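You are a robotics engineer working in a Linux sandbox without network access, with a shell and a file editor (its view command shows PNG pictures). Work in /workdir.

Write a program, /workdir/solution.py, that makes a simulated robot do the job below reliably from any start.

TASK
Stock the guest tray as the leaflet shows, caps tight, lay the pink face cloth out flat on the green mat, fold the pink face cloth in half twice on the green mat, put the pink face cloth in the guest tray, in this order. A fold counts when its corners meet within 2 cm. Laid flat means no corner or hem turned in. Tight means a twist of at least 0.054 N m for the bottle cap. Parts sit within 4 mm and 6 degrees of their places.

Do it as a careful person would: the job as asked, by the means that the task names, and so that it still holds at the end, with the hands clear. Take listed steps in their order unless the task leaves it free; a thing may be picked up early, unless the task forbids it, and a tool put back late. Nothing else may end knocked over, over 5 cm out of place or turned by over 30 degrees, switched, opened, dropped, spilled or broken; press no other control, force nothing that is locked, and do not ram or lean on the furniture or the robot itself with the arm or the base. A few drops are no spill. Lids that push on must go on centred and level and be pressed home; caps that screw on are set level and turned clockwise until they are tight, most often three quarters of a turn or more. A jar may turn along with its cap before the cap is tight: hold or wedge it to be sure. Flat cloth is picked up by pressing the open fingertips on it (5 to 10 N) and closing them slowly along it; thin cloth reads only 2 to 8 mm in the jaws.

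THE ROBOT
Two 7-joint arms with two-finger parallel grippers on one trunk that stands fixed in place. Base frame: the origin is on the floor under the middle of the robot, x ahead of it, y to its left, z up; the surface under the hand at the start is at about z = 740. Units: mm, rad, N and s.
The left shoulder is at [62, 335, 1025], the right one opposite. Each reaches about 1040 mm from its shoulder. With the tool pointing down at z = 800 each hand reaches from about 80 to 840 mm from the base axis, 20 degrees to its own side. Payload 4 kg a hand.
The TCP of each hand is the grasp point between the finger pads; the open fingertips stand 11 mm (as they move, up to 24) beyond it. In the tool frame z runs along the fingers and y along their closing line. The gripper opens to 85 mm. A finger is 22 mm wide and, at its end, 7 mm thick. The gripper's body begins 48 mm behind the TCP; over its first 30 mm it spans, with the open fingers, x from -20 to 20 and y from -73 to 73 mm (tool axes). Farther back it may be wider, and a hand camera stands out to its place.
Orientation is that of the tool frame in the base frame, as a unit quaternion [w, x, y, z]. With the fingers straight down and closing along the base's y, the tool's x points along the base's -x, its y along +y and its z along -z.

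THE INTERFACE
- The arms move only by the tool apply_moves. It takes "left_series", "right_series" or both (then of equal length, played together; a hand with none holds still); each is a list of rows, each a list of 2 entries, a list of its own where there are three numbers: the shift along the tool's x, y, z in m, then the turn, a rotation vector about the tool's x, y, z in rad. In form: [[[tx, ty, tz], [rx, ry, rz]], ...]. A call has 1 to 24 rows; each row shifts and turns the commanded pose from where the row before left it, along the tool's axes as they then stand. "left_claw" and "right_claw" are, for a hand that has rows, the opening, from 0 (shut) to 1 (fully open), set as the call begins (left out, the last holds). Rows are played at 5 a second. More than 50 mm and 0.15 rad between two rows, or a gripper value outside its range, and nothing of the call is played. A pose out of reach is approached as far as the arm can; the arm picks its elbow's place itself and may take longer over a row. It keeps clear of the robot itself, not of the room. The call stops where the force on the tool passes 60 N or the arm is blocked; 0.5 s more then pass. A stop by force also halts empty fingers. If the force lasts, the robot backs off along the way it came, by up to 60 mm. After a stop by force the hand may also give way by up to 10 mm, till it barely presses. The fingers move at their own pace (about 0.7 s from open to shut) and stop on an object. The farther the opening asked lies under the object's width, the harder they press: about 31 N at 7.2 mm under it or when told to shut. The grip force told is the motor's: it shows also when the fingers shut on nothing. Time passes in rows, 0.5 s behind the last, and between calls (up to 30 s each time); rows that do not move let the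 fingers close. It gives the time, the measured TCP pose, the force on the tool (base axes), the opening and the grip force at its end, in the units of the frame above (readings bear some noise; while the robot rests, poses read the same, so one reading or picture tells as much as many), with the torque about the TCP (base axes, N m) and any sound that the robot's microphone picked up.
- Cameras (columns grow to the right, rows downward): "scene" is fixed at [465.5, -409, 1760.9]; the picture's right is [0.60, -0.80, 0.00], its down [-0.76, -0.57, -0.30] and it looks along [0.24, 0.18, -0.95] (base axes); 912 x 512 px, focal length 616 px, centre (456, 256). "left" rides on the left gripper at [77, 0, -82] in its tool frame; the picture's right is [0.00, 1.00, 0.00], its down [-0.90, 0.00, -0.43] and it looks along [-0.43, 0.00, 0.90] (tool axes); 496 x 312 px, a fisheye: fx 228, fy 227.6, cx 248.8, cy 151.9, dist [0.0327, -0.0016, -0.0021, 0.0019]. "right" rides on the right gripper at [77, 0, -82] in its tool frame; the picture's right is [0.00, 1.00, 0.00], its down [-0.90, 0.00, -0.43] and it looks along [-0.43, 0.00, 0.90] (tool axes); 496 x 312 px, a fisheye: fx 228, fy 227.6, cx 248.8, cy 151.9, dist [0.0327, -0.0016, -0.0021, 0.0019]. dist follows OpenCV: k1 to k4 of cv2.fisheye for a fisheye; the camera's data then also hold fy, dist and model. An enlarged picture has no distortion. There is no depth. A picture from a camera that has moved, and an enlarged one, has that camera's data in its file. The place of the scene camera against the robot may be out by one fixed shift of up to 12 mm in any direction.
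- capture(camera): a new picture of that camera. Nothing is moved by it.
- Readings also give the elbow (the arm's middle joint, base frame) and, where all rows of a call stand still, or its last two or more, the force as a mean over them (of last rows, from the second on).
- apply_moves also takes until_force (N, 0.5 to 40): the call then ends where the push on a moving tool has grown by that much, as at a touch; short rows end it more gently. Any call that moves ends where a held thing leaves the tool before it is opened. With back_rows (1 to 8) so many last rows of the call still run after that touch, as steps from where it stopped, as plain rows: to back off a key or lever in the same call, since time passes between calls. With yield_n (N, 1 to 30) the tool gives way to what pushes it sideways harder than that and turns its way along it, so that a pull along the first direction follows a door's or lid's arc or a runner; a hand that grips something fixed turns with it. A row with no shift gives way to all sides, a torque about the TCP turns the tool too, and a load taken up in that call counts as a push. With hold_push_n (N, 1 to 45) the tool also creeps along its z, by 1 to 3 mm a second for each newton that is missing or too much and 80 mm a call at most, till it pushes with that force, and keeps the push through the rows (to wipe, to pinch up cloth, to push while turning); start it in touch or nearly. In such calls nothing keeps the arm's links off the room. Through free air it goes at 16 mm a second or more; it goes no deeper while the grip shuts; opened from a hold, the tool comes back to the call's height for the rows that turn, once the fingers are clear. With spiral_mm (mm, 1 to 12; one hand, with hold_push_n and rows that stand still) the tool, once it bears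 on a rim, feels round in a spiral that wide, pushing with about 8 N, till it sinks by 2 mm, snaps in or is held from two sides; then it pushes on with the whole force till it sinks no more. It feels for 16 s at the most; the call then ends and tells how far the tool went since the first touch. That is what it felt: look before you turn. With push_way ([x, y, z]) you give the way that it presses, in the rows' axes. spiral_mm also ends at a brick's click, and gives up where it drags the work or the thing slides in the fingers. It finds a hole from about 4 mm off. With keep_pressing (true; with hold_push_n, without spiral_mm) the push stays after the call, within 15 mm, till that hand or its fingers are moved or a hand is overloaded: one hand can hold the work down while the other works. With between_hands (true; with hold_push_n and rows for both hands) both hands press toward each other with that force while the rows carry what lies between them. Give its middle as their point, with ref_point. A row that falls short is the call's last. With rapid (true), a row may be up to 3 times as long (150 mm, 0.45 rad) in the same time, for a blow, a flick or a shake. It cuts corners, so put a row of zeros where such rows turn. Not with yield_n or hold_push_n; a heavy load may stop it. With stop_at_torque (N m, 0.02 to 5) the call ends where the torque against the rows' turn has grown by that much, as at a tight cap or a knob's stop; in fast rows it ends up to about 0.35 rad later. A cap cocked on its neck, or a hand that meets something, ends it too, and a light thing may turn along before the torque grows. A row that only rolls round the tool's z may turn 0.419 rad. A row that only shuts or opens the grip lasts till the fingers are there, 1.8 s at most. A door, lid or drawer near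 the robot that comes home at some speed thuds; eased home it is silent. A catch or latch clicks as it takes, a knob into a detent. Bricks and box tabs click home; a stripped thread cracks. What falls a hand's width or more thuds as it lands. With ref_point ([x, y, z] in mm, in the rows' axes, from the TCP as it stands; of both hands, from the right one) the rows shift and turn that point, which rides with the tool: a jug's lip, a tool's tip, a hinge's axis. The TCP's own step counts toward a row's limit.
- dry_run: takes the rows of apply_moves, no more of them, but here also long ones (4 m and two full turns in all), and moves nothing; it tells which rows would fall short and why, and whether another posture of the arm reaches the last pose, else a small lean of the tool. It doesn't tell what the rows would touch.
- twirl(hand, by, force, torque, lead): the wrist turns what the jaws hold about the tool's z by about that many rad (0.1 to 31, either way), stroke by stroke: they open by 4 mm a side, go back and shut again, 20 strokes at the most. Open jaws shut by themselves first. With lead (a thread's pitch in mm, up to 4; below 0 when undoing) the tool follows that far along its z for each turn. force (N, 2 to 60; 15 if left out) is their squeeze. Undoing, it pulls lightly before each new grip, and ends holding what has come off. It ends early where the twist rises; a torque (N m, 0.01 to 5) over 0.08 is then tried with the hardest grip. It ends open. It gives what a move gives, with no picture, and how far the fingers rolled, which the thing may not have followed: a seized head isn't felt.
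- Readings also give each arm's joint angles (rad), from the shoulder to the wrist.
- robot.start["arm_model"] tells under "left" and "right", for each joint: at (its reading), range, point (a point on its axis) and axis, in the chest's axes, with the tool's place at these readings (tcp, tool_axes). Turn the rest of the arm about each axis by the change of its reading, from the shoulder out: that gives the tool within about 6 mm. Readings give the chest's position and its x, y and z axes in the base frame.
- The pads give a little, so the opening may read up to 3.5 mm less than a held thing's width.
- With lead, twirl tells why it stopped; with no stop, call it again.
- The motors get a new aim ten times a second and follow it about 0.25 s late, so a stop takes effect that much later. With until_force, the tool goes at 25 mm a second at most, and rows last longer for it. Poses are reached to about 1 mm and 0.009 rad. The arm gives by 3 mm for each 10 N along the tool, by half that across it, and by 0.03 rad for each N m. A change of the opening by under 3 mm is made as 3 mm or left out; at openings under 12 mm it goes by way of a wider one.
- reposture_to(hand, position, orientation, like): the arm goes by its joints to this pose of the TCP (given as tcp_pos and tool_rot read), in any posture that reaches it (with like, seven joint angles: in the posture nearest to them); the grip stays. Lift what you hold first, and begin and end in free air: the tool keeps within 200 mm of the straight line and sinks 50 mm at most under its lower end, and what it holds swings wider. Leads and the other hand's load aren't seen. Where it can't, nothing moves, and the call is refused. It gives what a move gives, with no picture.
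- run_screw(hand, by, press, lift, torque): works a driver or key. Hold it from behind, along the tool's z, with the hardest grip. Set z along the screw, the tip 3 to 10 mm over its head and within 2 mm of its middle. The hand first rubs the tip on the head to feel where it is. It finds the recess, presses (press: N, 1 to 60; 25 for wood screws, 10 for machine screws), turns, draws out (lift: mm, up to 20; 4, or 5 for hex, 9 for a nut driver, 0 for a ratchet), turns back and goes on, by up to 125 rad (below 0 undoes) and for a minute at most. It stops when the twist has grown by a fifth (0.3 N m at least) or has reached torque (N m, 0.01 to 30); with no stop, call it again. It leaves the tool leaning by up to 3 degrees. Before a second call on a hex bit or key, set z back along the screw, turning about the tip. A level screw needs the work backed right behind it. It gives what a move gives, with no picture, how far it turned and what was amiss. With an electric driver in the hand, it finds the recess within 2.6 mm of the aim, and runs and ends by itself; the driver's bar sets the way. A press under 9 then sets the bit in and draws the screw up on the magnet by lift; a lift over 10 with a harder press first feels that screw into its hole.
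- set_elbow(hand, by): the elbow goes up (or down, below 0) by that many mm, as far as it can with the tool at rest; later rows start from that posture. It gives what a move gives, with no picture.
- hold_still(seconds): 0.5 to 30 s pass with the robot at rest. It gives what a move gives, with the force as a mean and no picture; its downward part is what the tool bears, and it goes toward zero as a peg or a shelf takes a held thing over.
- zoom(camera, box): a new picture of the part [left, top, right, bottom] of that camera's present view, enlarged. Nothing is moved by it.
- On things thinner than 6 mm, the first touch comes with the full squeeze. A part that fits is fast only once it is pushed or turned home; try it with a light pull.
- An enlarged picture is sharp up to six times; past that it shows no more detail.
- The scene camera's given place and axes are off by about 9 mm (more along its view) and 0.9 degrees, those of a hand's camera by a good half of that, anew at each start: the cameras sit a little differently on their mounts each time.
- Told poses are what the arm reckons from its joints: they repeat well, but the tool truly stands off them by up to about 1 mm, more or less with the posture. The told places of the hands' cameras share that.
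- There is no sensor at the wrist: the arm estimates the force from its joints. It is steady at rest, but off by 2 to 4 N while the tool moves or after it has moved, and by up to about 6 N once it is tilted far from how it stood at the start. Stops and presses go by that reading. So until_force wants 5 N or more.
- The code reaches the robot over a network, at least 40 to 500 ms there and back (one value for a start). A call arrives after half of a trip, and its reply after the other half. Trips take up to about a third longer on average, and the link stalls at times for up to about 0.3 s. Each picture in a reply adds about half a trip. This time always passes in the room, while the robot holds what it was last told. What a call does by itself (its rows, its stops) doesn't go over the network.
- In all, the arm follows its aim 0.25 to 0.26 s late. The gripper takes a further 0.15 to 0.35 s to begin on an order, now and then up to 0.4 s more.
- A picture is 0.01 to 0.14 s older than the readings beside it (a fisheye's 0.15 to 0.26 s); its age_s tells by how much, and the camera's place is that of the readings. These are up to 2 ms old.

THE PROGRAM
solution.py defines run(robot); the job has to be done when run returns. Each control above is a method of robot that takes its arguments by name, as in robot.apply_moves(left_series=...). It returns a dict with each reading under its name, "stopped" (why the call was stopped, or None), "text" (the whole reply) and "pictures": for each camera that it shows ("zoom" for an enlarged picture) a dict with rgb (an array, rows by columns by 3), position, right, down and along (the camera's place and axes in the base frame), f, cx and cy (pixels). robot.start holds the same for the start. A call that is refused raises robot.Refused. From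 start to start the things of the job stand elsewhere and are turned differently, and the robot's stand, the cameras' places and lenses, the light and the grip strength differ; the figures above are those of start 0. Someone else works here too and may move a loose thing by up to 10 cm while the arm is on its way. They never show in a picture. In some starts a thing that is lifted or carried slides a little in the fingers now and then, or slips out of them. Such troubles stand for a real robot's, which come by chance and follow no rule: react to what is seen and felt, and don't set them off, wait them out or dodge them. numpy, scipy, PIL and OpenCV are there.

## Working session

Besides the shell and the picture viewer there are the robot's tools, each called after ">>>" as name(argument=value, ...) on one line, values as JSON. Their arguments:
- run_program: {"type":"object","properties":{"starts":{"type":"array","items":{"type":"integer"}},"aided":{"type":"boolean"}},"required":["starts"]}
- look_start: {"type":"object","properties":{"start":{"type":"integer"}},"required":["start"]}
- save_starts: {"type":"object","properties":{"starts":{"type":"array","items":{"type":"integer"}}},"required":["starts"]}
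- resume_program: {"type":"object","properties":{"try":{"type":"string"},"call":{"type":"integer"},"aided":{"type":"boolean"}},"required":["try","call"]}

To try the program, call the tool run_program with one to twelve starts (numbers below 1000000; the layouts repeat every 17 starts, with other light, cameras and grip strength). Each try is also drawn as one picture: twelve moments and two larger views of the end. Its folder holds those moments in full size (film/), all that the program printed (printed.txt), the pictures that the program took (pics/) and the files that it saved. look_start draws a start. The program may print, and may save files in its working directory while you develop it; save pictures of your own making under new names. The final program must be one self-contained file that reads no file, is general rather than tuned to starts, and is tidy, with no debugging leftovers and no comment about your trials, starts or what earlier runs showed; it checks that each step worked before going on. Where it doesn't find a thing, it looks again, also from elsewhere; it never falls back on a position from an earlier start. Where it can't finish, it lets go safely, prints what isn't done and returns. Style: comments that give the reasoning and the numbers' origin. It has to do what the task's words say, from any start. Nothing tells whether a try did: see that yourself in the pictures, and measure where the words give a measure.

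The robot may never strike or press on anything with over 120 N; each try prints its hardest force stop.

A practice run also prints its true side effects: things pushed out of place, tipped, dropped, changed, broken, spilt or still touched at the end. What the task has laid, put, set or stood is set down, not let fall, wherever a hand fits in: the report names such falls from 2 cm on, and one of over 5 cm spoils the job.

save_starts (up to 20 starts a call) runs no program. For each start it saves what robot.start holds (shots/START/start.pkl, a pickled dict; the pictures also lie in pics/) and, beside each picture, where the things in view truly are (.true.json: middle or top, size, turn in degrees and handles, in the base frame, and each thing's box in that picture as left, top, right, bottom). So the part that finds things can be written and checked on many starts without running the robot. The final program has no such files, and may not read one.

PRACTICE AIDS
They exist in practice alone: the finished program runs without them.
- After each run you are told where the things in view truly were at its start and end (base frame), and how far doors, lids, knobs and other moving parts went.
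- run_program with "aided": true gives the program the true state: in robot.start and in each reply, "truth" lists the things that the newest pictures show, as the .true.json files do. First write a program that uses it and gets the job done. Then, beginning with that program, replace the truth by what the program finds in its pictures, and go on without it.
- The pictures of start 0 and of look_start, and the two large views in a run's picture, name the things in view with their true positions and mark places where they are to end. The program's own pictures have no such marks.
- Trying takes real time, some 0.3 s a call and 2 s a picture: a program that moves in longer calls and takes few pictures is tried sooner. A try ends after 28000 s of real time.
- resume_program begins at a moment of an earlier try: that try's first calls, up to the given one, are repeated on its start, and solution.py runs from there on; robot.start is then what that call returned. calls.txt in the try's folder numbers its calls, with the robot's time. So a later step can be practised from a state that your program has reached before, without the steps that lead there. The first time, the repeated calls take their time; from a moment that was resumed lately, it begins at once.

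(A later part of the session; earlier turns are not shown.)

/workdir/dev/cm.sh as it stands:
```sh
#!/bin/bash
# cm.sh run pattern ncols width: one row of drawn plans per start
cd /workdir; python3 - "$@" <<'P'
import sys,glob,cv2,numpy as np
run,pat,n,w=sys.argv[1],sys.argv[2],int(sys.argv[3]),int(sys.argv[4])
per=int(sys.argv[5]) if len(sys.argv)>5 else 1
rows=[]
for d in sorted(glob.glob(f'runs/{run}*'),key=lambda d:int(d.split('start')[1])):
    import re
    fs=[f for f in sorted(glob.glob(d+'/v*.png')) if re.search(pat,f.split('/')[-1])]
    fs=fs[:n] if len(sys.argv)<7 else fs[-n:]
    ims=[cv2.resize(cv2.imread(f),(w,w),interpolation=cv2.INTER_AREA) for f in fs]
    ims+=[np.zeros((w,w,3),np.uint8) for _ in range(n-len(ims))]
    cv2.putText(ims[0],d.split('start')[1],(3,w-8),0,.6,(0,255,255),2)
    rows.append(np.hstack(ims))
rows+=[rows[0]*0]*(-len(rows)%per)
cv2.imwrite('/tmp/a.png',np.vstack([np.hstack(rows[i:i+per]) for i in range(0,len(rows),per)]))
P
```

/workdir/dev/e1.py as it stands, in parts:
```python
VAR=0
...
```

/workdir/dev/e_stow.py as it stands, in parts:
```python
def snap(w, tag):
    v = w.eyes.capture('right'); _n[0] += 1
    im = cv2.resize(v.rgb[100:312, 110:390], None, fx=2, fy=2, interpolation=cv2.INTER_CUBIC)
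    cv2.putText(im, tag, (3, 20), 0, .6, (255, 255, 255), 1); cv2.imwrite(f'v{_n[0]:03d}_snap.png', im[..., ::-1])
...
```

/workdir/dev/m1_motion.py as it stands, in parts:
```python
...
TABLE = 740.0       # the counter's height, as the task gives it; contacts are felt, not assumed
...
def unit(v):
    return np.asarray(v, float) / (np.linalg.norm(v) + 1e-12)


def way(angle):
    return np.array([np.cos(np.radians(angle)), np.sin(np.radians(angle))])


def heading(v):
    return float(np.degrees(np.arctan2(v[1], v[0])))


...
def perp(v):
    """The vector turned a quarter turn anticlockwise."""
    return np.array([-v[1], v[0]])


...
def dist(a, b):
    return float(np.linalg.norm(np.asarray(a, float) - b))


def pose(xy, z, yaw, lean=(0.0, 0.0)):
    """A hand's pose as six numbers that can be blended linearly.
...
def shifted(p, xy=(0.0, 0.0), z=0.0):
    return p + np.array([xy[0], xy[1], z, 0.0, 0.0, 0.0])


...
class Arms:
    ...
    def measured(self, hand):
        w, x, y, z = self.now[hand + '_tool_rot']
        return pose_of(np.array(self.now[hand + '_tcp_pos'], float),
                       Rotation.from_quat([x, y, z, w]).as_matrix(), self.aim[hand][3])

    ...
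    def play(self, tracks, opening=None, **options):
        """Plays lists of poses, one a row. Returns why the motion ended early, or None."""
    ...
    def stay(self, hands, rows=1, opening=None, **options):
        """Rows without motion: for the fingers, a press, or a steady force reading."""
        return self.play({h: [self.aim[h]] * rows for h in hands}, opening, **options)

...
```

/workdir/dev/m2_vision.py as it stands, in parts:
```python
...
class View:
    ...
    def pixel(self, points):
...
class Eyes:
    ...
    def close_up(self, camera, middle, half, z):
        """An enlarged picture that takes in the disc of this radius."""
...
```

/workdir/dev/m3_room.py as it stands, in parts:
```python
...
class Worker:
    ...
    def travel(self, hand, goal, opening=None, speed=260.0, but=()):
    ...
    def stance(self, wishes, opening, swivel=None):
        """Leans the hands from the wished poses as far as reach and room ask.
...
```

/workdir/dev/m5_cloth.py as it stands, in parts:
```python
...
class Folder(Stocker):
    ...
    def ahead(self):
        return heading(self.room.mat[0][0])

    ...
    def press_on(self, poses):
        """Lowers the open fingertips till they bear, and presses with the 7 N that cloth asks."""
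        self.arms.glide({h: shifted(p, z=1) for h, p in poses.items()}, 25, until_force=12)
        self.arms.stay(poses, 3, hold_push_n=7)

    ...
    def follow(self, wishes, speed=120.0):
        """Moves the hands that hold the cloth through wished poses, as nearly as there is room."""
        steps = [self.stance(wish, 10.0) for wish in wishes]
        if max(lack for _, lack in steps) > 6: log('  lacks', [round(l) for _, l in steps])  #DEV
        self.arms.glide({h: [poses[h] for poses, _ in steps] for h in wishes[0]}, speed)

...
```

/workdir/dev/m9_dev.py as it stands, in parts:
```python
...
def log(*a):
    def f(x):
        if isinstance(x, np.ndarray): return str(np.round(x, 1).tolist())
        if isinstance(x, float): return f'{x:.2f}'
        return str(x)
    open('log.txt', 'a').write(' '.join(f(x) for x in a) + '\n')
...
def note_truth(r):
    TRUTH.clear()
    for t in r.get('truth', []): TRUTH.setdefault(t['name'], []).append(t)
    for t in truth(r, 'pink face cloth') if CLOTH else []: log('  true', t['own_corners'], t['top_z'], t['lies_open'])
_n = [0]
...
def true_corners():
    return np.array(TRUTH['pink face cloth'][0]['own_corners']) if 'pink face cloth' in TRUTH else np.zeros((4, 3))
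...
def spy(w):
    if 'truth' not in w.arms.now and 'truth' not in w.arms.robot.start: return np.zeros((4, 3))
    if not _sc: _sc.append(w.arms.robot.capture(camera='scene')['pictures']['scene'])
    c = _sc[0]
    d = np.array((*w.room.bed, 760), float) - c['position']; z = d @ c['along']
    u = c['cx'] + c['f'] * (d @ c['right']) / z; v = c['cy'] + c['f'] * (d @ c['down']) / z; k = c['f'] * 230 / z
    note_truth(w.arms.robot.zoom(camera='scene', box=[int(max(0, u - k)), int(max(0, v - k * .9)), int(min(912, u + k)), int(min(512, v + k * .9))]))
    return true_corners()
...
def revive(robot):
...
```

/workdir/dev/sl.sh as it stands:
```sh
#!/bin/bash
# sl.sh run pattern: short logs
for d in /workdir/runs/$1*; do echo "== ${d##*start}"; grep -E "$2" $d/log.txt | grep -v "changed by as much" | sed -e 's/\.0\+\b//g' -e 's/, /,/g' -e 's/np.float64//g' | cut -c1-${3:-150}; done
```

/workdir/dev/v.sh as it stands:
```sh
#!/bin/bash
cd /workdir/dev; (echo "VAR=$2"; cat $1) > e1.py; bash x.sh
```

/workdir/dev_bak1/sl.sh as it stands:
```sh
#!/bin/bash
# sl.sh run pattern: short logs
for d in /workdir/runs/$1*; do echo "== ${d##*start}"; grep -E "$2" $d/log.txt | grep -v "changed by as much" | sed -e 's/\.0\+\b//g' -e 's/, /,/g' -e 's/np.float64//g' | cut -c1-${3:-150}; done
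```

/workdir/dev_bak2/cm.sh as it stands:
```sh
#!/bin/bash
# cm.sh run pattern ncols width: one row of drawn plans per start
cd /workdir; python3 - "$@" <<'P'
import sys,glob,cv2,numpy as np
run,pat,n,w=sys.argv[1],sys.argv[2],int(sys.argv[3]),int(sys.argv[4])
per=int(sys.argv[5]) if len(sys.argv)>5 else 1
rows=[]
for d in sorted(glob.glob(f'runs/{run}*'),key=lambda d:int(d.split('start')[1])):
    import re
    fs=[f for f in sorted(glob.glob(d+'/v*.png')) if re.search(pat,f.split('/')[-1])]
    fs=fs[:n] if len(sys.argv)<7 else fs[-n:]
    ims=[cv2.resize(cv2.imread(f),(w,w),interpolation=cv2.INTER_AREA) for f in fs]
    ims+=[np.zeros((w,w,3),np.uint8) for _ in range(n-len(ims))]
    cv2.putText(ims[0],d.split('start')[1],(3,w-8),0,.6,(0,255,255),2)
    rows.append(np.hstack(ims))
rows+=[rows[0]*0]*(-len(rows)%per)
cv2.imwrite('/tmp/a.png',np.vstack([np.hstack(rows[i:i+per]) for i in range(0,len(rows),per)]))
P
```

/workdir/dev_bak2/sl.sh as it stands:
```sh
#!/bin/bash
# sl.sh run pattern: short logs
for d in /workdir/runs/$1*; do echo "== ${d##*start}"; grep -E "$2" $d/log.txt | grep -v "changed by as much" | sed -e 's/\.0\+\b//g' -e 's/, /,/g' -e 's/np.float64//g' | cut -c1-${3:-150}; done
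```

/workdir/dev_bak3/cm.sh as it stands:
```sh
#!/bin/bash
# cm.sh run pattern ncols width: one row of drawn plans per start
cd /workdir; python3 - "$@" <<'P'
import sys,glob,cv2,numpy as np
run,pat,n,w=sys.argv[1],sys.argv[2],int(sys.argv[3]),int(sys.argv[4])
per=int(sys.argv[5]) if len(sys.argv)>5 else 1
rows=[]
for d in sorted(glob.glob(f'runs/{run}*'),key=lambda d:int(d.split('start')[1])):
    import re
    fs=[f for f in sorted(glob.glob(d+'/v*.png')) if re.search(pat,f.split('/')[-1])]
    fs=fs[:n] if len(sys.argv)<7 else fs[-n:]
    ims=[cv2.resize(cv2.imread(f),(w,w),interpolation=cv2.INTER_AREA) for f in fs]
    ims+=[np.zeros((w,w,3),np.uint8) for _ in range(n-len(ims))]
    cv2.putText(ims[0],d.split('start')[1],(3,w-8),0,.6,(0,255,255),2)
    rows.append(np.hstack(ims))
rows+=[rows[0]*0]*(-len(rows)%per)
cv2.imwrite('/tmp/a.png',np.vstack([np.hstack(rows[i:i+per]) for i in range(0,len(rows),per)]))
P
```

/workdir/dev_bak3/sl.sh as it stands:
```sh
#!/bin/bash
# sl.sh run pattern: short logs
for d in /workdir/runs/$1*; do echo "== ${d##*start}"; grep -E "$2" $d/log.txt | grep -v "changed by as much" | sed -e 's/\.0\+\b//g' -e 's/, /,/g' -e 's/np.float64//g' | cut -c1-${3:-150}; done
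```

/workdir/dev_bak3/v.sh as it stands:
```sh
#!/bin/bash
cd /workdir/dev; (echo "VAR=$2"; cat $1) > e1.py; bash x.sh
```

>>> run_program(starts=[253,254,255,257], aided=true)

```text
start 253: the program ran to its end; ended at 277 s after 155 calls; force stops 0; side effects: none; picture: runs/049_start253/film.png
truly, at the start (base frame, mm): guest tray middle [482.0, -468.0, 750.0], turned 98.0 degrees; little shampoo bottle middle [424.0, -393.0, 780.0], turned 98.0 degrees; little lotion bottle middle [439.0, -490.0, 780.0], turned 98.0 degrees; round soap middle [511.0, -385.0, 757.0], turned 98.0 degrees; bottle cap middle [478.0, -440.0, 753.0], turned 98.0 degrees; bottle cap middle [534.0, -480.0, 753.0], turned 98.0 degrees; pink face cloth middle [772.0, -533.0, 761.0], its own corners [[790.0, -457.0, 749.0], [716.0, -523.0, 743.0], [752.0, -673.0, 743.0], [860.0, -473.0, 745.0]], 34% lying open; guest tray inside top [477.0, -435.0, 745.0], turned 98.0 degrees; yellow t-shirt middle [624.0, 54.0, 763.0], its own corners (two of the hem, then the upper outer ends) [[535.0, 35.0, 742.0], [605.0, -24.0, 755.0], [679.0, -33.0, 751.0], [589.0, 156.0, 741.0]], the middle of its top edge [731.0, 22.0, 754.0], 24% lying open
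truly, at the end (base frame, mm): guest tray middle [482.0, -527.0, 750.0], turned 98.0 degrees; little shampoo bottle middle [424.0, -451.0, 780.0], turned 98.0 degrees; little lotion bottle middle [438.0, -549.0, 780.0], turned 98.0 degrees; round soap middle [511.0, -444.0, 757.0], turned 98.0 degrees; bottle cap middle [478.0, -499.0, 753.0], turned 98.0 degrees; bottle cap middle [534.0, -540.0, 753.0], turned 98.0 degrees; pink face cloth middle [577.0, -162.0, 753.0], its own corners [[636.0, -89.0, 746.0], [632.0, -87.0, 751.0], [630.0, -93.0, 763.0], [656.0, -107.0, 745.0]], 28% lying open; green mat top [640.0, -215.0, 740.0], turned -90.0 degrees; guest tray inside top [477.0, -494.0, 745.0], turned 98.0 degrees; yellow t-shirt middle [624.0, 54.0, 763.0], its own corners (two of the hem, then the upper outer ends) [[535.0, 35.0, 742.0], [605.0, -24.0, 755.0], [679.0, -33.0, 751.0], [589.0, 156.0, 741.0]], the middle of its top edge [731.0, 22.0, 754.0], 24% lying open; folded blue t-shirt middle [611.0, 294.0, 770.0], turned -89.0 degrees; folded blue t-shirt middle [607.0, 287.0, 750.0], turned -91.0 degrees

start 254: the program ran to its end; ended at 313 s after 156 calls; force stops 0; side effects: none; picture: runs/049_start254/film.png
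truly, at the start (base frame, mm): guest tray middle [482.0, -415.0, 750.0], turned -126.0 degrees; little shampoo bottle middle [470.0, -509.0, 780.0], turned -126.0 degrees; little lotion bottle middle [528.0, -430.0, 780.0], turned -126.0 degrees; round soap middle [403.0, -454.0, 757.0], turned -126.0 degrees; bottle cap middle [465.0, -438.0, 753.0], turned -126.0 degrees; bottle cap middle [454.0, -369.0, 753.0], turned -126.0 degrees; pink face cloth middle [748.0, -421.0, 762.0], its own corners [[758.0, -341.0, 744.0], [696.0, -420.0, 743.0], [755.0, -561.0, 743.0], [831.0, -352.0, 744.0]], 33% lying open; green mat top [640.0, -115.0, 740.0], turned -90.0 degrees; guest tray inside top [462.0, -442.0, 745.0], turned -126.0 degrees; yellow t-shirt middle [624.0, 154.0, 763.0], its own corners (two of the hem, then the upper outer ends) [[535.0, 135.0, 742.0], [605.0, 76.0, 755.0], [679.0, 67.0, 751.0], [589.0, 256.0, 741.0]], the middle of its top edge [731.0, 122.0, 754.0], 24% lying open
truly, at the end (base frame, mm): guest tray middle [482.0, -434.0, 750.0], turned -150.0 degrees; little shampoo bottle middle [434.0, -516.0, 780.0], turned -150.0 degrees; little lotion bottle middle [519.0, -466.0, 780.0], turned -150.0 degrees; round soap middle [394.0, -438.0, 757.0], turned -150.0 degrees; bottle cap middle [458.0, -448.0, 753.0], turned -150.0 degrees; bottle cap middle [474.0, -381.0, 753.0], turned -150.0 degrees; pink face cloth middle [577.0, -64.0, 753.0], its own corners [[639.0, 7.0, 748.0], [637.0, 11.0, 753.0], [619.0, 4.0, 765.0], [660.0, -10.0, 745.0]], 28% lying open; green mat top [640.0, -115.0, 740.0], turned -90.0 degrees; guest tray inside top [453.0, -451.0, 745.0], turned -150.0 degrees; yellow t-shirt middle [624.0, 154.0, 763.0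], its own corners (two of the hem, then the upper outer ends) [[535.0, 135.0, 742.0], [605.0, 76.0, 755.0], [679.0, 67.0, 751.0], [589.0, 256.0, 741.0]], the middle of its top edge [731.0, 122.0, 754.0], 24% lying open; folded blue t-shirt middle [611.0, 394.0, 770.0], turned -89.0 degrees; folded blue t-shirt middle [607.0, 387.0, 750.0], turned -91.0 degrees

start 255: the program ran to its end; ended at 285 s after 158 calls; force stops 0; side effects: none; picture: runs/049_start255/film.png
truly, at the start (base frame, mm): guest tray middle [530.0, -300.0, 750.0], turned 70.0 degrees; little shampoo bottle middle [514.0, -206.0, 780.0], turned 70.0 degrees; little lotion bottle middle [481.0, -299.0, 780.0], turned 70.0 degrees; round soap middle [595.0, -240.0, 757.0], turned 70.0 degrees; bottle cap middle [539.0, -273.0, 753.0], turned 70.0 degrees; bottle cap middle [570.0, -335.0, 753.0], turned 70.0 degrees; pink face cloth middle [792.0, -425.0, 761.0], its own corners [[814.0, -353.0, 744.0], [739.0, -418.0, 743.0], [773.0, -565.0, 743.0], [892.0, -370.0, 744.0]], 33% lying open; green mat top [640.0, -115.0, 740.0], turned -90.0 degrees; guest tray inside top [541.0, -268.0, 745.0], turned 70.0 degrees; yellow t-shirt middle [624.0, 154.0, 763.0], its own corners (two of the hem, then the upper outer ends) [[535.0, 135.0, 742.0], [605.0, 76.0, 755.0], [679.0, 67.0, 751.0], [589.0, 256.0, 741.0]], the middle of its top edge [731.0, 122.0, 754.0], 24% lying open
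truly, at the end (base frame, mm): guest tray middle [529.0, -427.0, 750.0], turned 77.0 degrees; little shampoo bottle middle [503.0, -336.0, 780.0], turned 77.0 degrees; little lotion bottle middle [481.0, -433.0, 780.0], turned 77.0 degrees; round soap middle [586.0, -360.0, 757.0], turned 77.0 degrees; bottle cap middle [535.0, -400.0, 753.0], turned 77.0 degrees; bottle cap middle [573.0, -458.0, 753.0], turned 77.0 degrees; pink face cloth middle [571.0, -62.0, 753.0], its own corners [[633.0, 7.0, 750.0], [629.0, 12.0, 755.0], [629.0, 1.0, 764.0], [645.0, -2.0, 745.0]], 28% lying open; green mat top [640.0, -115.0, 740.0], turned -90.0 degrees; guest tray inside top [537.0, -395.0, 745.0], turned 77.0 degrees; yellow t-shirt middle [624.0, 154.0, 763.0], its own corners (two of the hem, then the upper outer ends) [[535.0, 135.0, 742.0], [605.0, 76.0, 755.0], [679.0, 67.0, 751.0], [589.0, 256.0, 741.0]], the middle of its top edge [731.0, 122.0, 754.0], 24% lying open; folded blue t-shirt middle [611.0, 394.0, 770.0], turned -89.0 degrees; folded blue t-shirt middle [607.0, 387.0, 750.0], turned -91.0 degrees

start 257: the program ran to its end; ended at 399 s after 178 calls; force stops 0; side effects: none; picture: runs/049_start257/film.png
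truly, at the start (base frame, mm): guest tray middle [545.0, -383.0, 750.0], turned 69.0 degrees; little shampoo bottle middle [531.0, -289.0, 780.0], turned 69.0 degrees; little lotion bottle middle [496.0, -382.0, 780.0], turned 69.0 degrees; round soap middle [611.0, -325.0, 757.0], turned 69.0 degrees; bottle cap middle [555.0, -357.0, 753.0], turned 69.0 degrees; bottle cap middle [584.0, -420.0, 753.0], turned 69.0 degrees; pink face cloth middle [850.0, -446.0, 763.0], its own corners [[855.0, -372.0, 745.0], [803.0, -455.0, 743.0], [880.0, -582.0, 743.0], [922.0, -366.0, 744.0]], 32% lying open; green mat top [690.0, -165.0, 740.0], turned -90.0 degrees; guest tray inside top [557.0, -352.0, 745.0], turned 69.0 degrees; yellow t-shirt middle [674.0, 104.0, 763.0], its own corners (two of the hem, then the upper outer ends) [[585.0, 85.0, 742.0], [655.0, 26.0, 755.0], [729.0, 17.0, 751.0], [639.0, 206.0, 741.0]], the middle of its top edge [781.0, 72.0, 754.0], 24% lying open
truly, at the end (base frame, mm): guest tray middle [543.0, -482.0, 750.0], turned 69.0 degrees; little shampoo bottle middle [531.0, -388.0, 780.0], turned 68.0 degrees; little lotion bottle middle [495.0, -480.0, 780.0], turned 68.0 degrees; round soap middle [610.0, -425.0, 757.0], turned 69.0 degrees; bottle cap middle [554.0, -456.0, 753.0], turned 69.0 degrees; bottle cap middle [583.0, -519.0, 753.0], turned 69.0 degrees; pink face cloth middle [606.0, -107.0, 754.0], its own corners [[651.0, -39.0, 771.0], [675.0, -46.0, 749.0], [662.0, -36.0, 755.0], [655.0, -28.0, 760.0]], 27% lying open; green mat top [690.0, -165.0, 740.0], turned -90.0 degrees; guest tray inside top [556.0, -451.0, 745.0], turned 69.0 degrees; yellow t-shirt middle [674.0, 104.0, 763.0], its own corners (two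 of the hem, then the upper outer ends) [[585.0, 85.0, 742.0], [655.0, 26.0, 755.0], [729.0, 17.0, 751.0], [639.0, 206.0, 741.0]], the middle of its top edge [781.0, 72.0, 754.0], 24% lying open; folded blue t-shirt middle [661.0, 344.0, 770.0], turned -89.0 degrees; folded blue t-shirt middle [657.0, 337.0, 750.0], turned -91.0 degrees; guest tray leaflet middle [967.0, -142.0, 873.0], turned -92.0 degrees
```

```bash
cd /workdir; bash dev/sl.sh 049 '^X|pinch|held|amiss|^stow |^holds|neat' 150; bash dev/cm.sh 049 cloth 9 210
```

```text
== 253
holds False 0.33 []
 pinch [('r',6.1,[747,-38,15,-11])]
holds False 0.51 [((0.56),16,0,(0,0)),((0.1),55,0,(0,0)),((0.03),76,180,(0,1)),((0.02),63,180,(0,0))]
 pinch [('l',4.5,[746,-10,12,-2]),('r',4,[744,147,-6,4])]
 neat? 0 [-2.7,-3.7,-5.2,1.2] 4.94
 neat? 0 [2.5,1.9,-0.4,-2.6] 3.03
X drawn 105.57 [[-103,-4],[-106,0],[-101,-7],[-101,-1]]
 pinch [('l',4.5,[744,-93,6,-12]),('r',4.5,[745,88,7,12])]
 neat? 1 [1.2,10.3,-4.5,0.8] 6.61
X F1 L [-5,10] R [7,12] moved [6,0] [0,-1]
 pinch [('r',6.7,[746,-3,1,11])]
 neat? 2 [-0.9,3.4,1.6,-3.2] 4.55
X F2 [[9,-3],[8,-5],[6,-11]] z [4,9,15,24] spread 13
 pinch [('r',11.2,[750,88,-15,2])]
stow [5,2,48] -180
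 held 10.90
 neat? 2 [13.8,-1.9,-3,2.9] 12.74
X ST [[14,-14],[16,-17],[11,-18]] z [5,9,14,25] spread 23
 pinch [('r',12,[749,87,-15,1])]
stow [3,0,46] -180
 held 11.50
 neat? 2 [22.3,-1.9,-3,5.2] 20.38
X ST [[18,-20],[20,-24],[14,-26]] z [5,6,11,23] spread 31
== 254
holds False 0.32 []
 pinch [('r',4.5,[745,140,8,-7])]
holds False 0.53 [((0.71),16,0,(0,0)),((0.03),75,180,(0,1))]
 pinch [('l',3.8,[744,-20,11,-4]),('r',3.8,[744,143,3,-2])]
 neat? 0 [-3,-2,-5.5,-2.4] 5.23
 neat? 0 [0.4,-0.5,-2.2,-4.3] 3.72
X drawn 136.36 [[-137,-3],[-136,1],[-132,-4],[-132,0]]
 pinch [('l',6.4,[743,-90,6,-12]),('r',4.5,[744,90,7,12])]
 neat? 1 [0.7,6.5,-2,-0.6] 6.07
X F1 L [-1,12] R [13,10] moved [6,-3] [-1,-1]
 pinch [('r',7,[745,-1,0,11])]
 neat? 2 [-1.3,6.8,1.3,-4.2] 5.08
X F2 [[12,-1],[13,-4],[7,-15]] z [3,9,14,26] spread 17
 pinch [('r',12.2,[751,90,-15,5])]
stow [8,5,51] -180
 held 11.50
 neat? 2 [2.1,-0.9,-1.5,2.1] 5.44
X ST [[10,-1],[13,-4],[8,-18]] z [3,8,14,25] spread 20
 pinch [('r',12.5,[750,83,-15,2])]
stow [3,0,46] -180
 held 11.50
 neat? 2 [22.4,-1.8,-6.5,5.7] 21.91
X ST [[17,-21],[21,-23],[14,-41]] z [5,8,13,25] spread 43
== 255
holds False 0.33 []
 pinch [('r',4.8,[747,144,18,-13])]
holds False 0.43 [((0.05),15,0,(0,0))]
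 pinch [('l',4.4,[747,-22,12,-5]),('r',4.8,[744,145,-1,0])]
 neat? 0 [-4.5,-3.3,-5.9,-2.1] 4.52
 neat? 0 [-0.8,-0.9,-1.3,-2.9] 2.94
X drawn 144.23 [[-144,-2],[-145,0],[-141,-7],[-139,-1]]
 pinch [('l',4.8,[744,-92,6,-12]),('r',4.8,[744,88,7,11])]
 neat? 1 [-1.9,-2.7,-4.5,1.7] 3.15
X F1 L [-1,3] R [2,7] moved [3,-2] [7,2]
 pinch [('r',7.6,[745,-0,0,11])]
 neat? 2 [-0.5,4.2,-0.4,-1.4] 4.05
X F2 [[3,-1],[5,0],[-3,-1]] z [4,11,18,25] spread 8
 pinch [('r',12.4,[750,89,-15,4])]
stow [6,3,49] -180
 held 12
 neat? 2 [6.1,1.8,-4.2,2.1] 7.76
X ST [[5,-8],[9,-11],[-1,-10]] z [5,11,16,25] spread 14
 pinch [('r',12,[749,89,-15,0])]
stow [3,0,46] -180
 held 11.50
 neat? 2 [12.5,0.6,-5.8,4.4] 13.08
X ST [[9,-12],[14,-16],[3,-16]] z [5,10,15,24] spread 21
== 257
holds False 0.32 []
 pinch [('r',3.6,[747,-14,27,-7])]
holds False 0.49 [((0.06),49,180,(0,0)),((0.01),85,0,(1,0)),((0.01),86,180,(1,0))]
 pinch [('l',5.2,[748,-95,-1,-12]),('r',4.3,[744,105,-3,12])]
holds False 0.88 [((0.96),2,0,(0,0)),((0.45),62,0,(1,0)),((0.16),45,180,(0,0)),((0.13),43,0,(0,1)),((0.05),57,180,(0,0))]
 pinch [('l',3.2,[744,-77,3,-11]),('r',5.2,[744,91,0,12])]
 neat? 0 [-3,0.6,1.2,1.9] 4.68
 neat? 0 [1.7,1.9,1.3,0.4] 4.79
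X drawn 157.65 [[-152,2],[-157,5],[-158,1],[-158,4]]
 pinch [('l',5.9,[743,-86,7,-12]),('r',4.9,[744,95,5,13])]
 neat? 1 [3,8.1,-3,2.8] 3.09
X F1 L [-4,7] R [6,5] moved [5,0] [1,1]
 pinch [('r',8.8,[744,5,-1,11])]
 neat? 2 [-2,12.1,3,-0.3] 4.68
X F2 [[7,-2],[11,-4],[1,-8]] z [3,8,15,24] spread 12
 pinch [('r',13.7,[748,96,-15,-1])]
stow [4,1,47] -180
 held 12.80
 neat? 2 [22.6,-1.3,-5.1,12.2] 20.41
X ST [[12,-17],[19,-23],[8,-24]] z [4,7,14,23] spread 30
 pinch [('r',12.8,[749,85,-14,4])]
stow [6,3,49] -180
 held 11.50
 neat? 2 [16.9,-5.3,-2.1,11.5] 17.49
X ST [[10,-13],[18,-20],[7,-24]] z [9,15,20,31] spread 27
```

View /tmp/a.png

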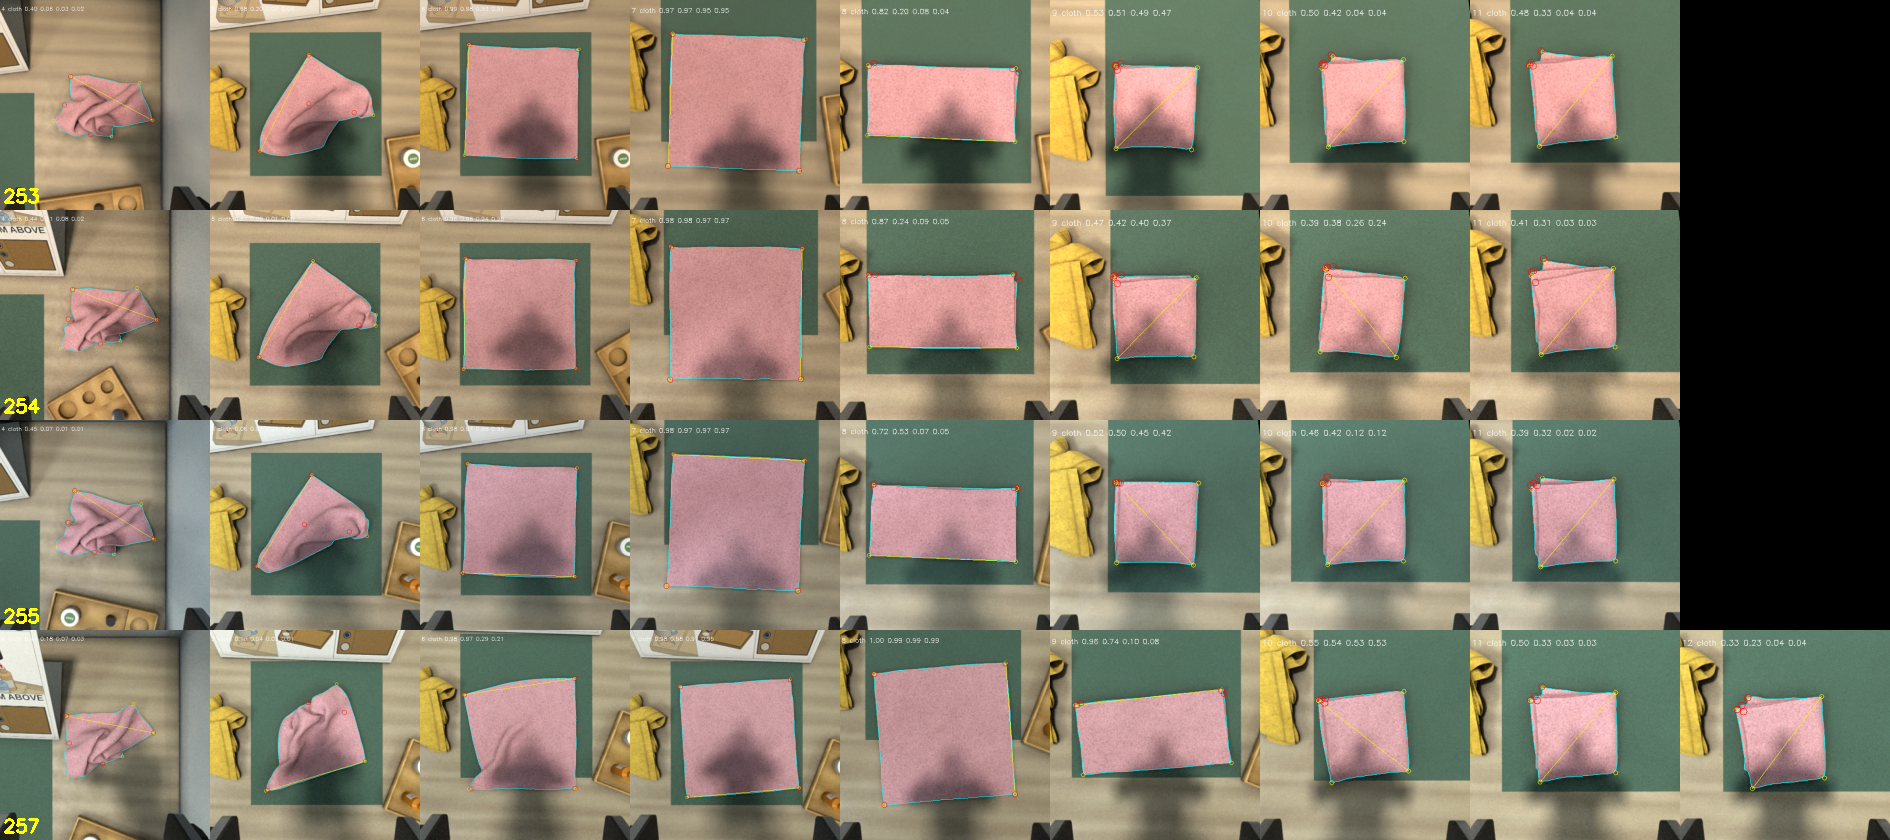

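```bash
cd /workdir; cat dev/st.py; sed -n 40,80p dev/e_stow.py; ls runs/049_start257/mark*; grep -n "MARK" runs/049_start257/log.txt; T=$(grep "MARK stage2" runs/049_start257/log.txt | awk '{print int($3)}'); grep -nE " $T\.| $((T+1))\.| $((T-1))\.| $((T+2))\." runs/049_start257/calls.txt | cut -c1-150; head -3 runs/049_start257/calls.txt | cut -c1-150
```

```text
# st.py file... : embeds marks in dev/states.py and prints the calls to resume at
import sys,pickle,base64,os
sts=[pickle.load(open(f,'rb')) for f in sys.argv[1:]]
open('/workdir/dev/states.py','w').write('STATES=%r\n'%base64.b64encode(pickle.dumps(sts)))
for f,s in zip(sys.argv[1:],sts):
    c=[l.split() for l in open(os.path.dirname(f)+'/calls.txt')]
    k=[x for x in c if abs(float(x[1])-s['clock'])<0.06 and x[3] not in('zoom','capture')]
    print(f,k)
        if i == 2: snap(w, 'mid')
    arms.stay(['right'], 2, opening=0, hold_push_n=press); snap(w, 'shut'); st(w, 'shut', 90)
    first = arms.aim['right'].copy()
    goal = w.on_bed(-60, -60); out = -inward
    go = lambda xy, z, k=1: {'right': pose(xy, TABLE + z, first[3], first[4:] - (1 - k) * (first[4:] @ out) * out)}
    w.follow([go(first[:2] - f * out, z) for f, z in ((10, 45), (70, 155), (70, 195))] + [go(goal - 90 * out, 190, 0)])
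    arms.stay(['right'], 3); snap(w, 'hang')
    w.follow([go(goal + f * out, z, 0) for f, z in ((-90, 145), (-48, 80), (8, 30), (37, 19))], 100); snap(w, 'laid'); st(w, 'laid', 90)
    w.let_go(['right'], 50.0, 5 * out)
    shape = w.see(goal, 180.0, 360.0, TABLE + 12); st(w, 'free', 90, true_corners()); w.is_neat(shape, 2, w.ahead())
def run(robot):
    global ORDER
    w, shape = revive(robot)
    c0 = spy(w); ORDER = np.argsort(c0[:, 2]); log('X var', VAR); st(w, 'before', 90, c0)
    w.room.rim_gaps = lambda p, o: np.ones(1)
    globals()[VAR[0]](w, shape, *VAR[1:])
def top(w, tag, goal):
    c = _sc[0]
    d = np.array((*goal, 760), float) - c['position']; z = d @ c['along']
    u = c['cx'] + c['f'] * (d @ c['right']) / z; v = c['cy'] + c['f'] * (d @ c['down']) / z; k = c['f'] * 200 / z
    r = w.arms.robot.zoom(camera='scene', box=[int(max(0, u - k)), int(max(0, v - k * .9)), int(min(912, u + k)), int(min(512, v + k * .9))])
    note_truth(r)
    v = w.eyes.capture('left')
    im = cv2.resize(v.rgb[20:290, 90:410], None, fx=2, fy=2, interpolation=cv2.INTER_CUBIC); _n[0] += 1
    for p in (goal - 123 * way(45), goal - 98 * way(45), goal, goal + 98 * way(45)):
        cv2.circle(im, tuple(((v.pixel([*p, TABLE]) - (90, 20)) * 2).astype(int).tolist()), 4, (255, 255, 0), -1)
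    cv2.putText(im, tag, (3, 20), 0, .6, (255, 255, 255), 1); cv2.imwrite(f'v{_n[0]:03d}_snap.png', im[..., ::-1])
def lay(w, shape, path, wide=50.0):
    arms, box = w.arms, shape.box(w.ahead())
    out = unit(unit(box[2] - box[3]) + unit(box[2] - box[1]))
    poses, lack = w.stance({'right': pose(box[2] - 35 * out, TABLE, heading(out), 10 * out)}, 80.0, swivel=4.0)
    w.travel('right', shifted(poses['right'], z=45), 80.0)
    w.press_on(poses)
    for width in (60, 40, 20): arms.stay(['right'], 2, opening=width, hold_push_n=7)
    arms.stay(['right'], 2, opening=0, hold_push_n=7); st(w, 'shut', 90)
    first = arms.aim['right'].copy()
    goal = w.on_bed(-60, -60)
    go = lambda xy, z: {'right': pose(xy, TABLE + z, first[3], first[4:])}
    w.follow([go(first[:2] - f * out, z) for f, z in ((10, 45), (80, 180), (80, 230))] + [go(goal + path[0][0] * out, 225)])
    side = way(-45)
    arms.go('left', pose(goal - 230 * side, TABLE + 60, -45, 62 * side), opening=85)
runs/049_start257/mark_stage0_238.pkl
runs/049_start257/mark_stage1_285.pkl
runs/049_start257/mark_stage2_314.pkl
33:MARK stage0 238.10
41:MARK stage1 284.60
50:MARK stage2 314.10
135:135 313.0 s apply_moves
136:136 314.1 s apply_moves
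137:137 314.5 s zoom
1 0.9 s apply_moves
2 1.3 s capture
3 7.2 s apply_moves
```

```bash
cd /workdir; python3 dev/st.py runs/049_start257/mark_stage2_314.pkl runs/049_start253/mark_stage2*.pkl; cat > dev/e_stow2.py <<'E'
def side(w, tag, at, half=60):
    w.arms.stay(['right'], 1) if tag in ('hang',) else None
    v = w.eyes.close_up('left', at[:2], half, at[2]) if False else None
    lens = w.eyes.lens('left'); u = lens.pixel(at); k = 228 * half / dist(at, lens.place)
    box = [int(max(0, u[0] - 1.4 * k)), int(max(0, u[1] - k)), int(min(496, u[0] + 1.4 * k)), int(min(312, u[1] + k))]
    r = w.arms.robot.zoom(camera='left', box=box); note_truth(r)
    im = cv2.resize(r['pictures']['zoom']['rgb'], (448, 320)); _n[0] += 1
    cv2.putText(im, tag, (3, 20), 0, .6, (255, 255, 255), 1); cv2.imwrite(f'v{_n[0]:03d}_snap.png', im[..., ::-1])
    c = true_corners()
    if c.any(): st(w, tag, c)
def st(w, tag, c):
    c = c[ORDER]; F = np.column_stack([way(90), way(0)])
    d = np.linalg.norm(c[:, None, :2] - c[:, :2], axis=2); m = w.arms.measured('right')
    log('X', tag, np.round((c[1:, :2] - c[0, :2]) @ F).astype(int).tolist(), 'z', (c[:, 2] - 740).astype(int).tolist(), 'spread', round(d.max()), 'w', w.arms.width('right'), 'tip', np.round((c[0, :2] - m[:2]) @ F).astype(int).tolist(), round(m[2] - 740))
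def grip(w, shape, W=54., aside=10., thick=14., gap=4., press=7, step=8, path=((-75, 145), (-40, 85), (12, 32), (37, 19)), keep=0.0):
    arms, box = w.arms, shape.box(w.ahead())
    along = unit(box[2] - box[1]); inward = perp(along); out = -inward
    arms.go('left', pose(box[2] + (-25, 190), TABLE + 50, -90, 66 * way(-90)), opening=85)
    spot = (box[1] + box[2]) / 2 + aside * along
    at = np.append(box[2] + 25 * inward - 20 * along, TABLE + 25)
    tilt = np.degrees(np.arcsin(thick / W))
    poses, lack = w.stance({'right': pose(spot + inward * (W / 2 - gap), TABLE + thick / 2, heading(along), tilt * inward)}, W, swivel=6.0)
    log('X side', lack, poses['right'][3:])
    w.travel('right', shifted(poses['right'], z=45), W)
    w.press_on(poses); side(w, 'press', at)
    ws = np.arange(W - step, 13, -step)
    for i, width in enumerate(ws):
        arms.play({'right': [shifted(arms.aim['right'], step / 2 * inward)] * 2}, width, hold_push_n=press)
        if i in (len(ws) // 2, len(ws) - 1): side(w, f'w{width}', at)
    arms.stay(['right'], 2, opening=0, hold_push_n=press); side(w, 'shut', at)
    first = arms.aim['right'].copy()
    goal = shape.middle + (first[:2] - shape.middle) @ along * along
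    go = lambda xy, z, k=1: {'right': pose(xy, TABLE + z, first[3], first[4:] - (1 - k) * (first[4:] @ out) * out)}
    w.follow([go(first[:2] - f * out, z) for f, z in ((10, 45), (70, 155), (70, 195))] + [go(goal - 75 * out, 190, keep)])
    arms.stay(['right'], 3); side(w, 'hang', np.append(goal - 75 * out + 50 * along, TABLE + 150), 90)
    w.follow([go(goal + f * out, z, keep) for f, z in path], 100); arms.stay(['right']); side(w, 'laid', at)
    arms.stay(['right'], 3, opening=50); side(w, 'open', at)
    arms.go('right', shifted(arms.aim['right'], 5 * out, 60), 100); arms.stay(['right']); side(w, 'free', at)
def run(robot):
    global ORDER
    w, shape = revive(robot)
    c0 = spy(w); ORDER = np.argsort(c0[:, 2]); log('X var', VAR); st(w, 'before', c0)
    w.room.rim_gaps = lambda p, o: np.ones(1)
    grip(w, shape, **VAR)
E
bash dev/v.sh e_stow2.py "{}"; cat dev/sn.sh
```

```text
runs/049_start257/mark_stage2_314.pkl [['136', '314.1', 's', 'apply_moves']]
runs/049_start253/mark_stage2_211.pkl [['114', '211.0', 's', 'apply_moves']]
built
#!/bin/bash
# sn.sh N : snaps + plans of the last N runs
cd /workdir; python3 - "$@" <<'P'
import sys,glob,cv2,numpy as np
rows=[]
for d in sorted(glob.glob('runs/*'))[-int(sys.argv[1]):]:
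    ims=[cv2.resize(cv2.imread(f),(300,260),interpolation=cv2.INTER_AREA) for f in sorted(glob.glob(d+'/v*.png'))][:6]
    ims+=[np.zeros((260,300,3),np.uint8)]*(6-len(ims)); rows.append(np.hstack(ims))
cv2.imwrite('/tmp/a.png',np.vstack(rows))
P
```

>>> resume_program(try="049_start257", call=136, aided=true)

```text
start 257: the program ran to its end; ended at 363 s after 30 calls; force stops 0; side effects: none; picture: runs/050_start257/film.png
truly, at the start (base frame, mm): guest tray middle [545.0, -383.0, 750.0], turned 69.0 degrees; little shampoo bottle middle [531.0, -289.0, 780.0], turned 69.0 degrees; little lotion bottle middle [496.0, -382.0, 780.0], turned 69.0 degrees; round soap middle [611.0, -325.0, 757.0], turned 69.0 degrees; bottle cap middle [555.0, -357.0, 753.0], turned 69.0 degrees; bottle cap middle [584.0, -420.0, 753.0], turned 69.0 degrees; pink face cloth middle [850.0, -446.0, 763.0], its own corners [[855.0, -372.0, 745.0], [803.0, -455.0, 743.0], [880.0, -582.0, 743.0], [922.0, -366.0, 744.0]], 32% lying open; green mat top [690.0, -165.0, 740.0], turned -90.0 degrees; guest tray inside top [557.0, -352.0, 745.0], turned 69.0 degrees; yellow t-shirt middle [674.0, 104.0, 763.0], its own corners (two of the hem, then the upper outer ends) [[585.0, 85.0, 742.0], [655.0, 26.0, 755.0], [729.0, 17.0, 751.0], [639.0, 206.0, 741.0]], the middle of its top edge [781.0, 72.0, 754.0], 24% lying open
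truly, at the end (base frame, mm): guest tray middle [543.0, -482.0, 750.0], turned 69.0 degrees; little shampoo bottle middle [531.0, -388.0, 780.0], turned 68.0 degrees; little lotion bottle middle [495.0, -480.0, 780.0], turned 68.0 degrees; round soap middle [610.0, -425.0, 757.0], turned 69.0 degrees; bottle cap middle [554.0, -456.0, 753.0], turned 69.0 degrees; bottle cap middle [583.0, -519.0, 753.0], turned 69.0 degrees; pink face cloth middle [599.0, -88.0, 753.0], its own corners [[649.0, -19.0, 769.0], [659.0, -20.0, 743.0], [647.0, -11.0, 747.0], [648.0, -8.0, 756.0]], 27% lying open; green mat top [690.0, -165.0, 740.0], turned -90.0 degrees; yellow t-shirt middle [674.0, 104.0, 763.0], its own corners (two of the hem, then the upper outer ends) [[585.0, 85.0, 742.0], [655.0, 26.0, 755.0], [729.0, 17.0, 751.0], [639.0, 206.0, 741.0]], the middle of its top edge [781.0, 72.0, 754.0], 24% lying open; folded blue t-shirt middle [657.0, 337.0, 750.0], turned -91.0 degrees; folded blue t-shirt middle [661.0, 344.0, 770.0], turned -89.0 degrees; guest tray leaflet middle [967.0, -142.0, 873.0], turned -92.0 degrees; laundry basket middle [965.0, 305.0, 765.0], turned -90.0 degrees
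```

```bash
cd /workdir; cat > dev/sn.sh <<'E'
#!/bin/bash
cd /workdir; python3 - "$@" <<'P'
import sys,glob,cv2,numpy as np
rows=[]
for d in sorted(glob.glob('runs/*'))[-int(sys.argv[1]):]:
    ims=[cv2.resize(cv2.imread(f),(420,300),interpolation=cv2.INTER_AREA) for f in sorted(glob.glob(d+'/v*snap.png'))][:8]
    ims+=[np.zeros((300,420,3),np.uint8)]*(8-len(ims)); rows+=[np.hstack(ims[:4]),np.hstack(ims[4:])]
cv2.imwrite('/tmp/a.png',np.vstack(rows))
P
E
bash dev/sn.sh 1; bash dev/sl.sh 050 '^X'
```

```text
== 257
X var {}
X before [[7,-2],[11,-4],[1,-8]] z [3,8,15,24] spread 12 w 85.10 tip [67,112] 238
X side 0 [96.1,-14.9,-1.6]
X press [[8,-2],[11,-5],[-1,-9]] z [3,8,16,26] spread 13 w 56 tip [52,15] 2
X w30 [[12,-1],[16,-3],[6,-19]] z [3,15,22,44] spread 20 w 28.10 tip [41,29] 5
X w14 [[13,0],[18,-2],[10,-21]] z [6,23,31,51] spread 23 w 16.70 tip [37,27] 8
X shut [[12,2],[18,-2],[11,-23]] z [8,24,34,53] spread 25 w 14 tip [36,26] 9
X hang [[12,-5],[15,-9],[6,-38]] z [187,201,209,225] spread 38 w 13.10 tip [42,21] 184
X laid [[12,-3],[15,-7],[8,-37]] z [22,39,48,61] spread 38 w 13.10 tip [40,22] 19
X open [[4,-6],[8,-7],[0,-15]] z [3,19,26,43] spread 15 w 50.40 tip [53,30] 18
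X free [[9,-12],[12,-11],[1,-10]] z [3,7,16,29] spread 16 w 50.40 tip [53,27] 79
```

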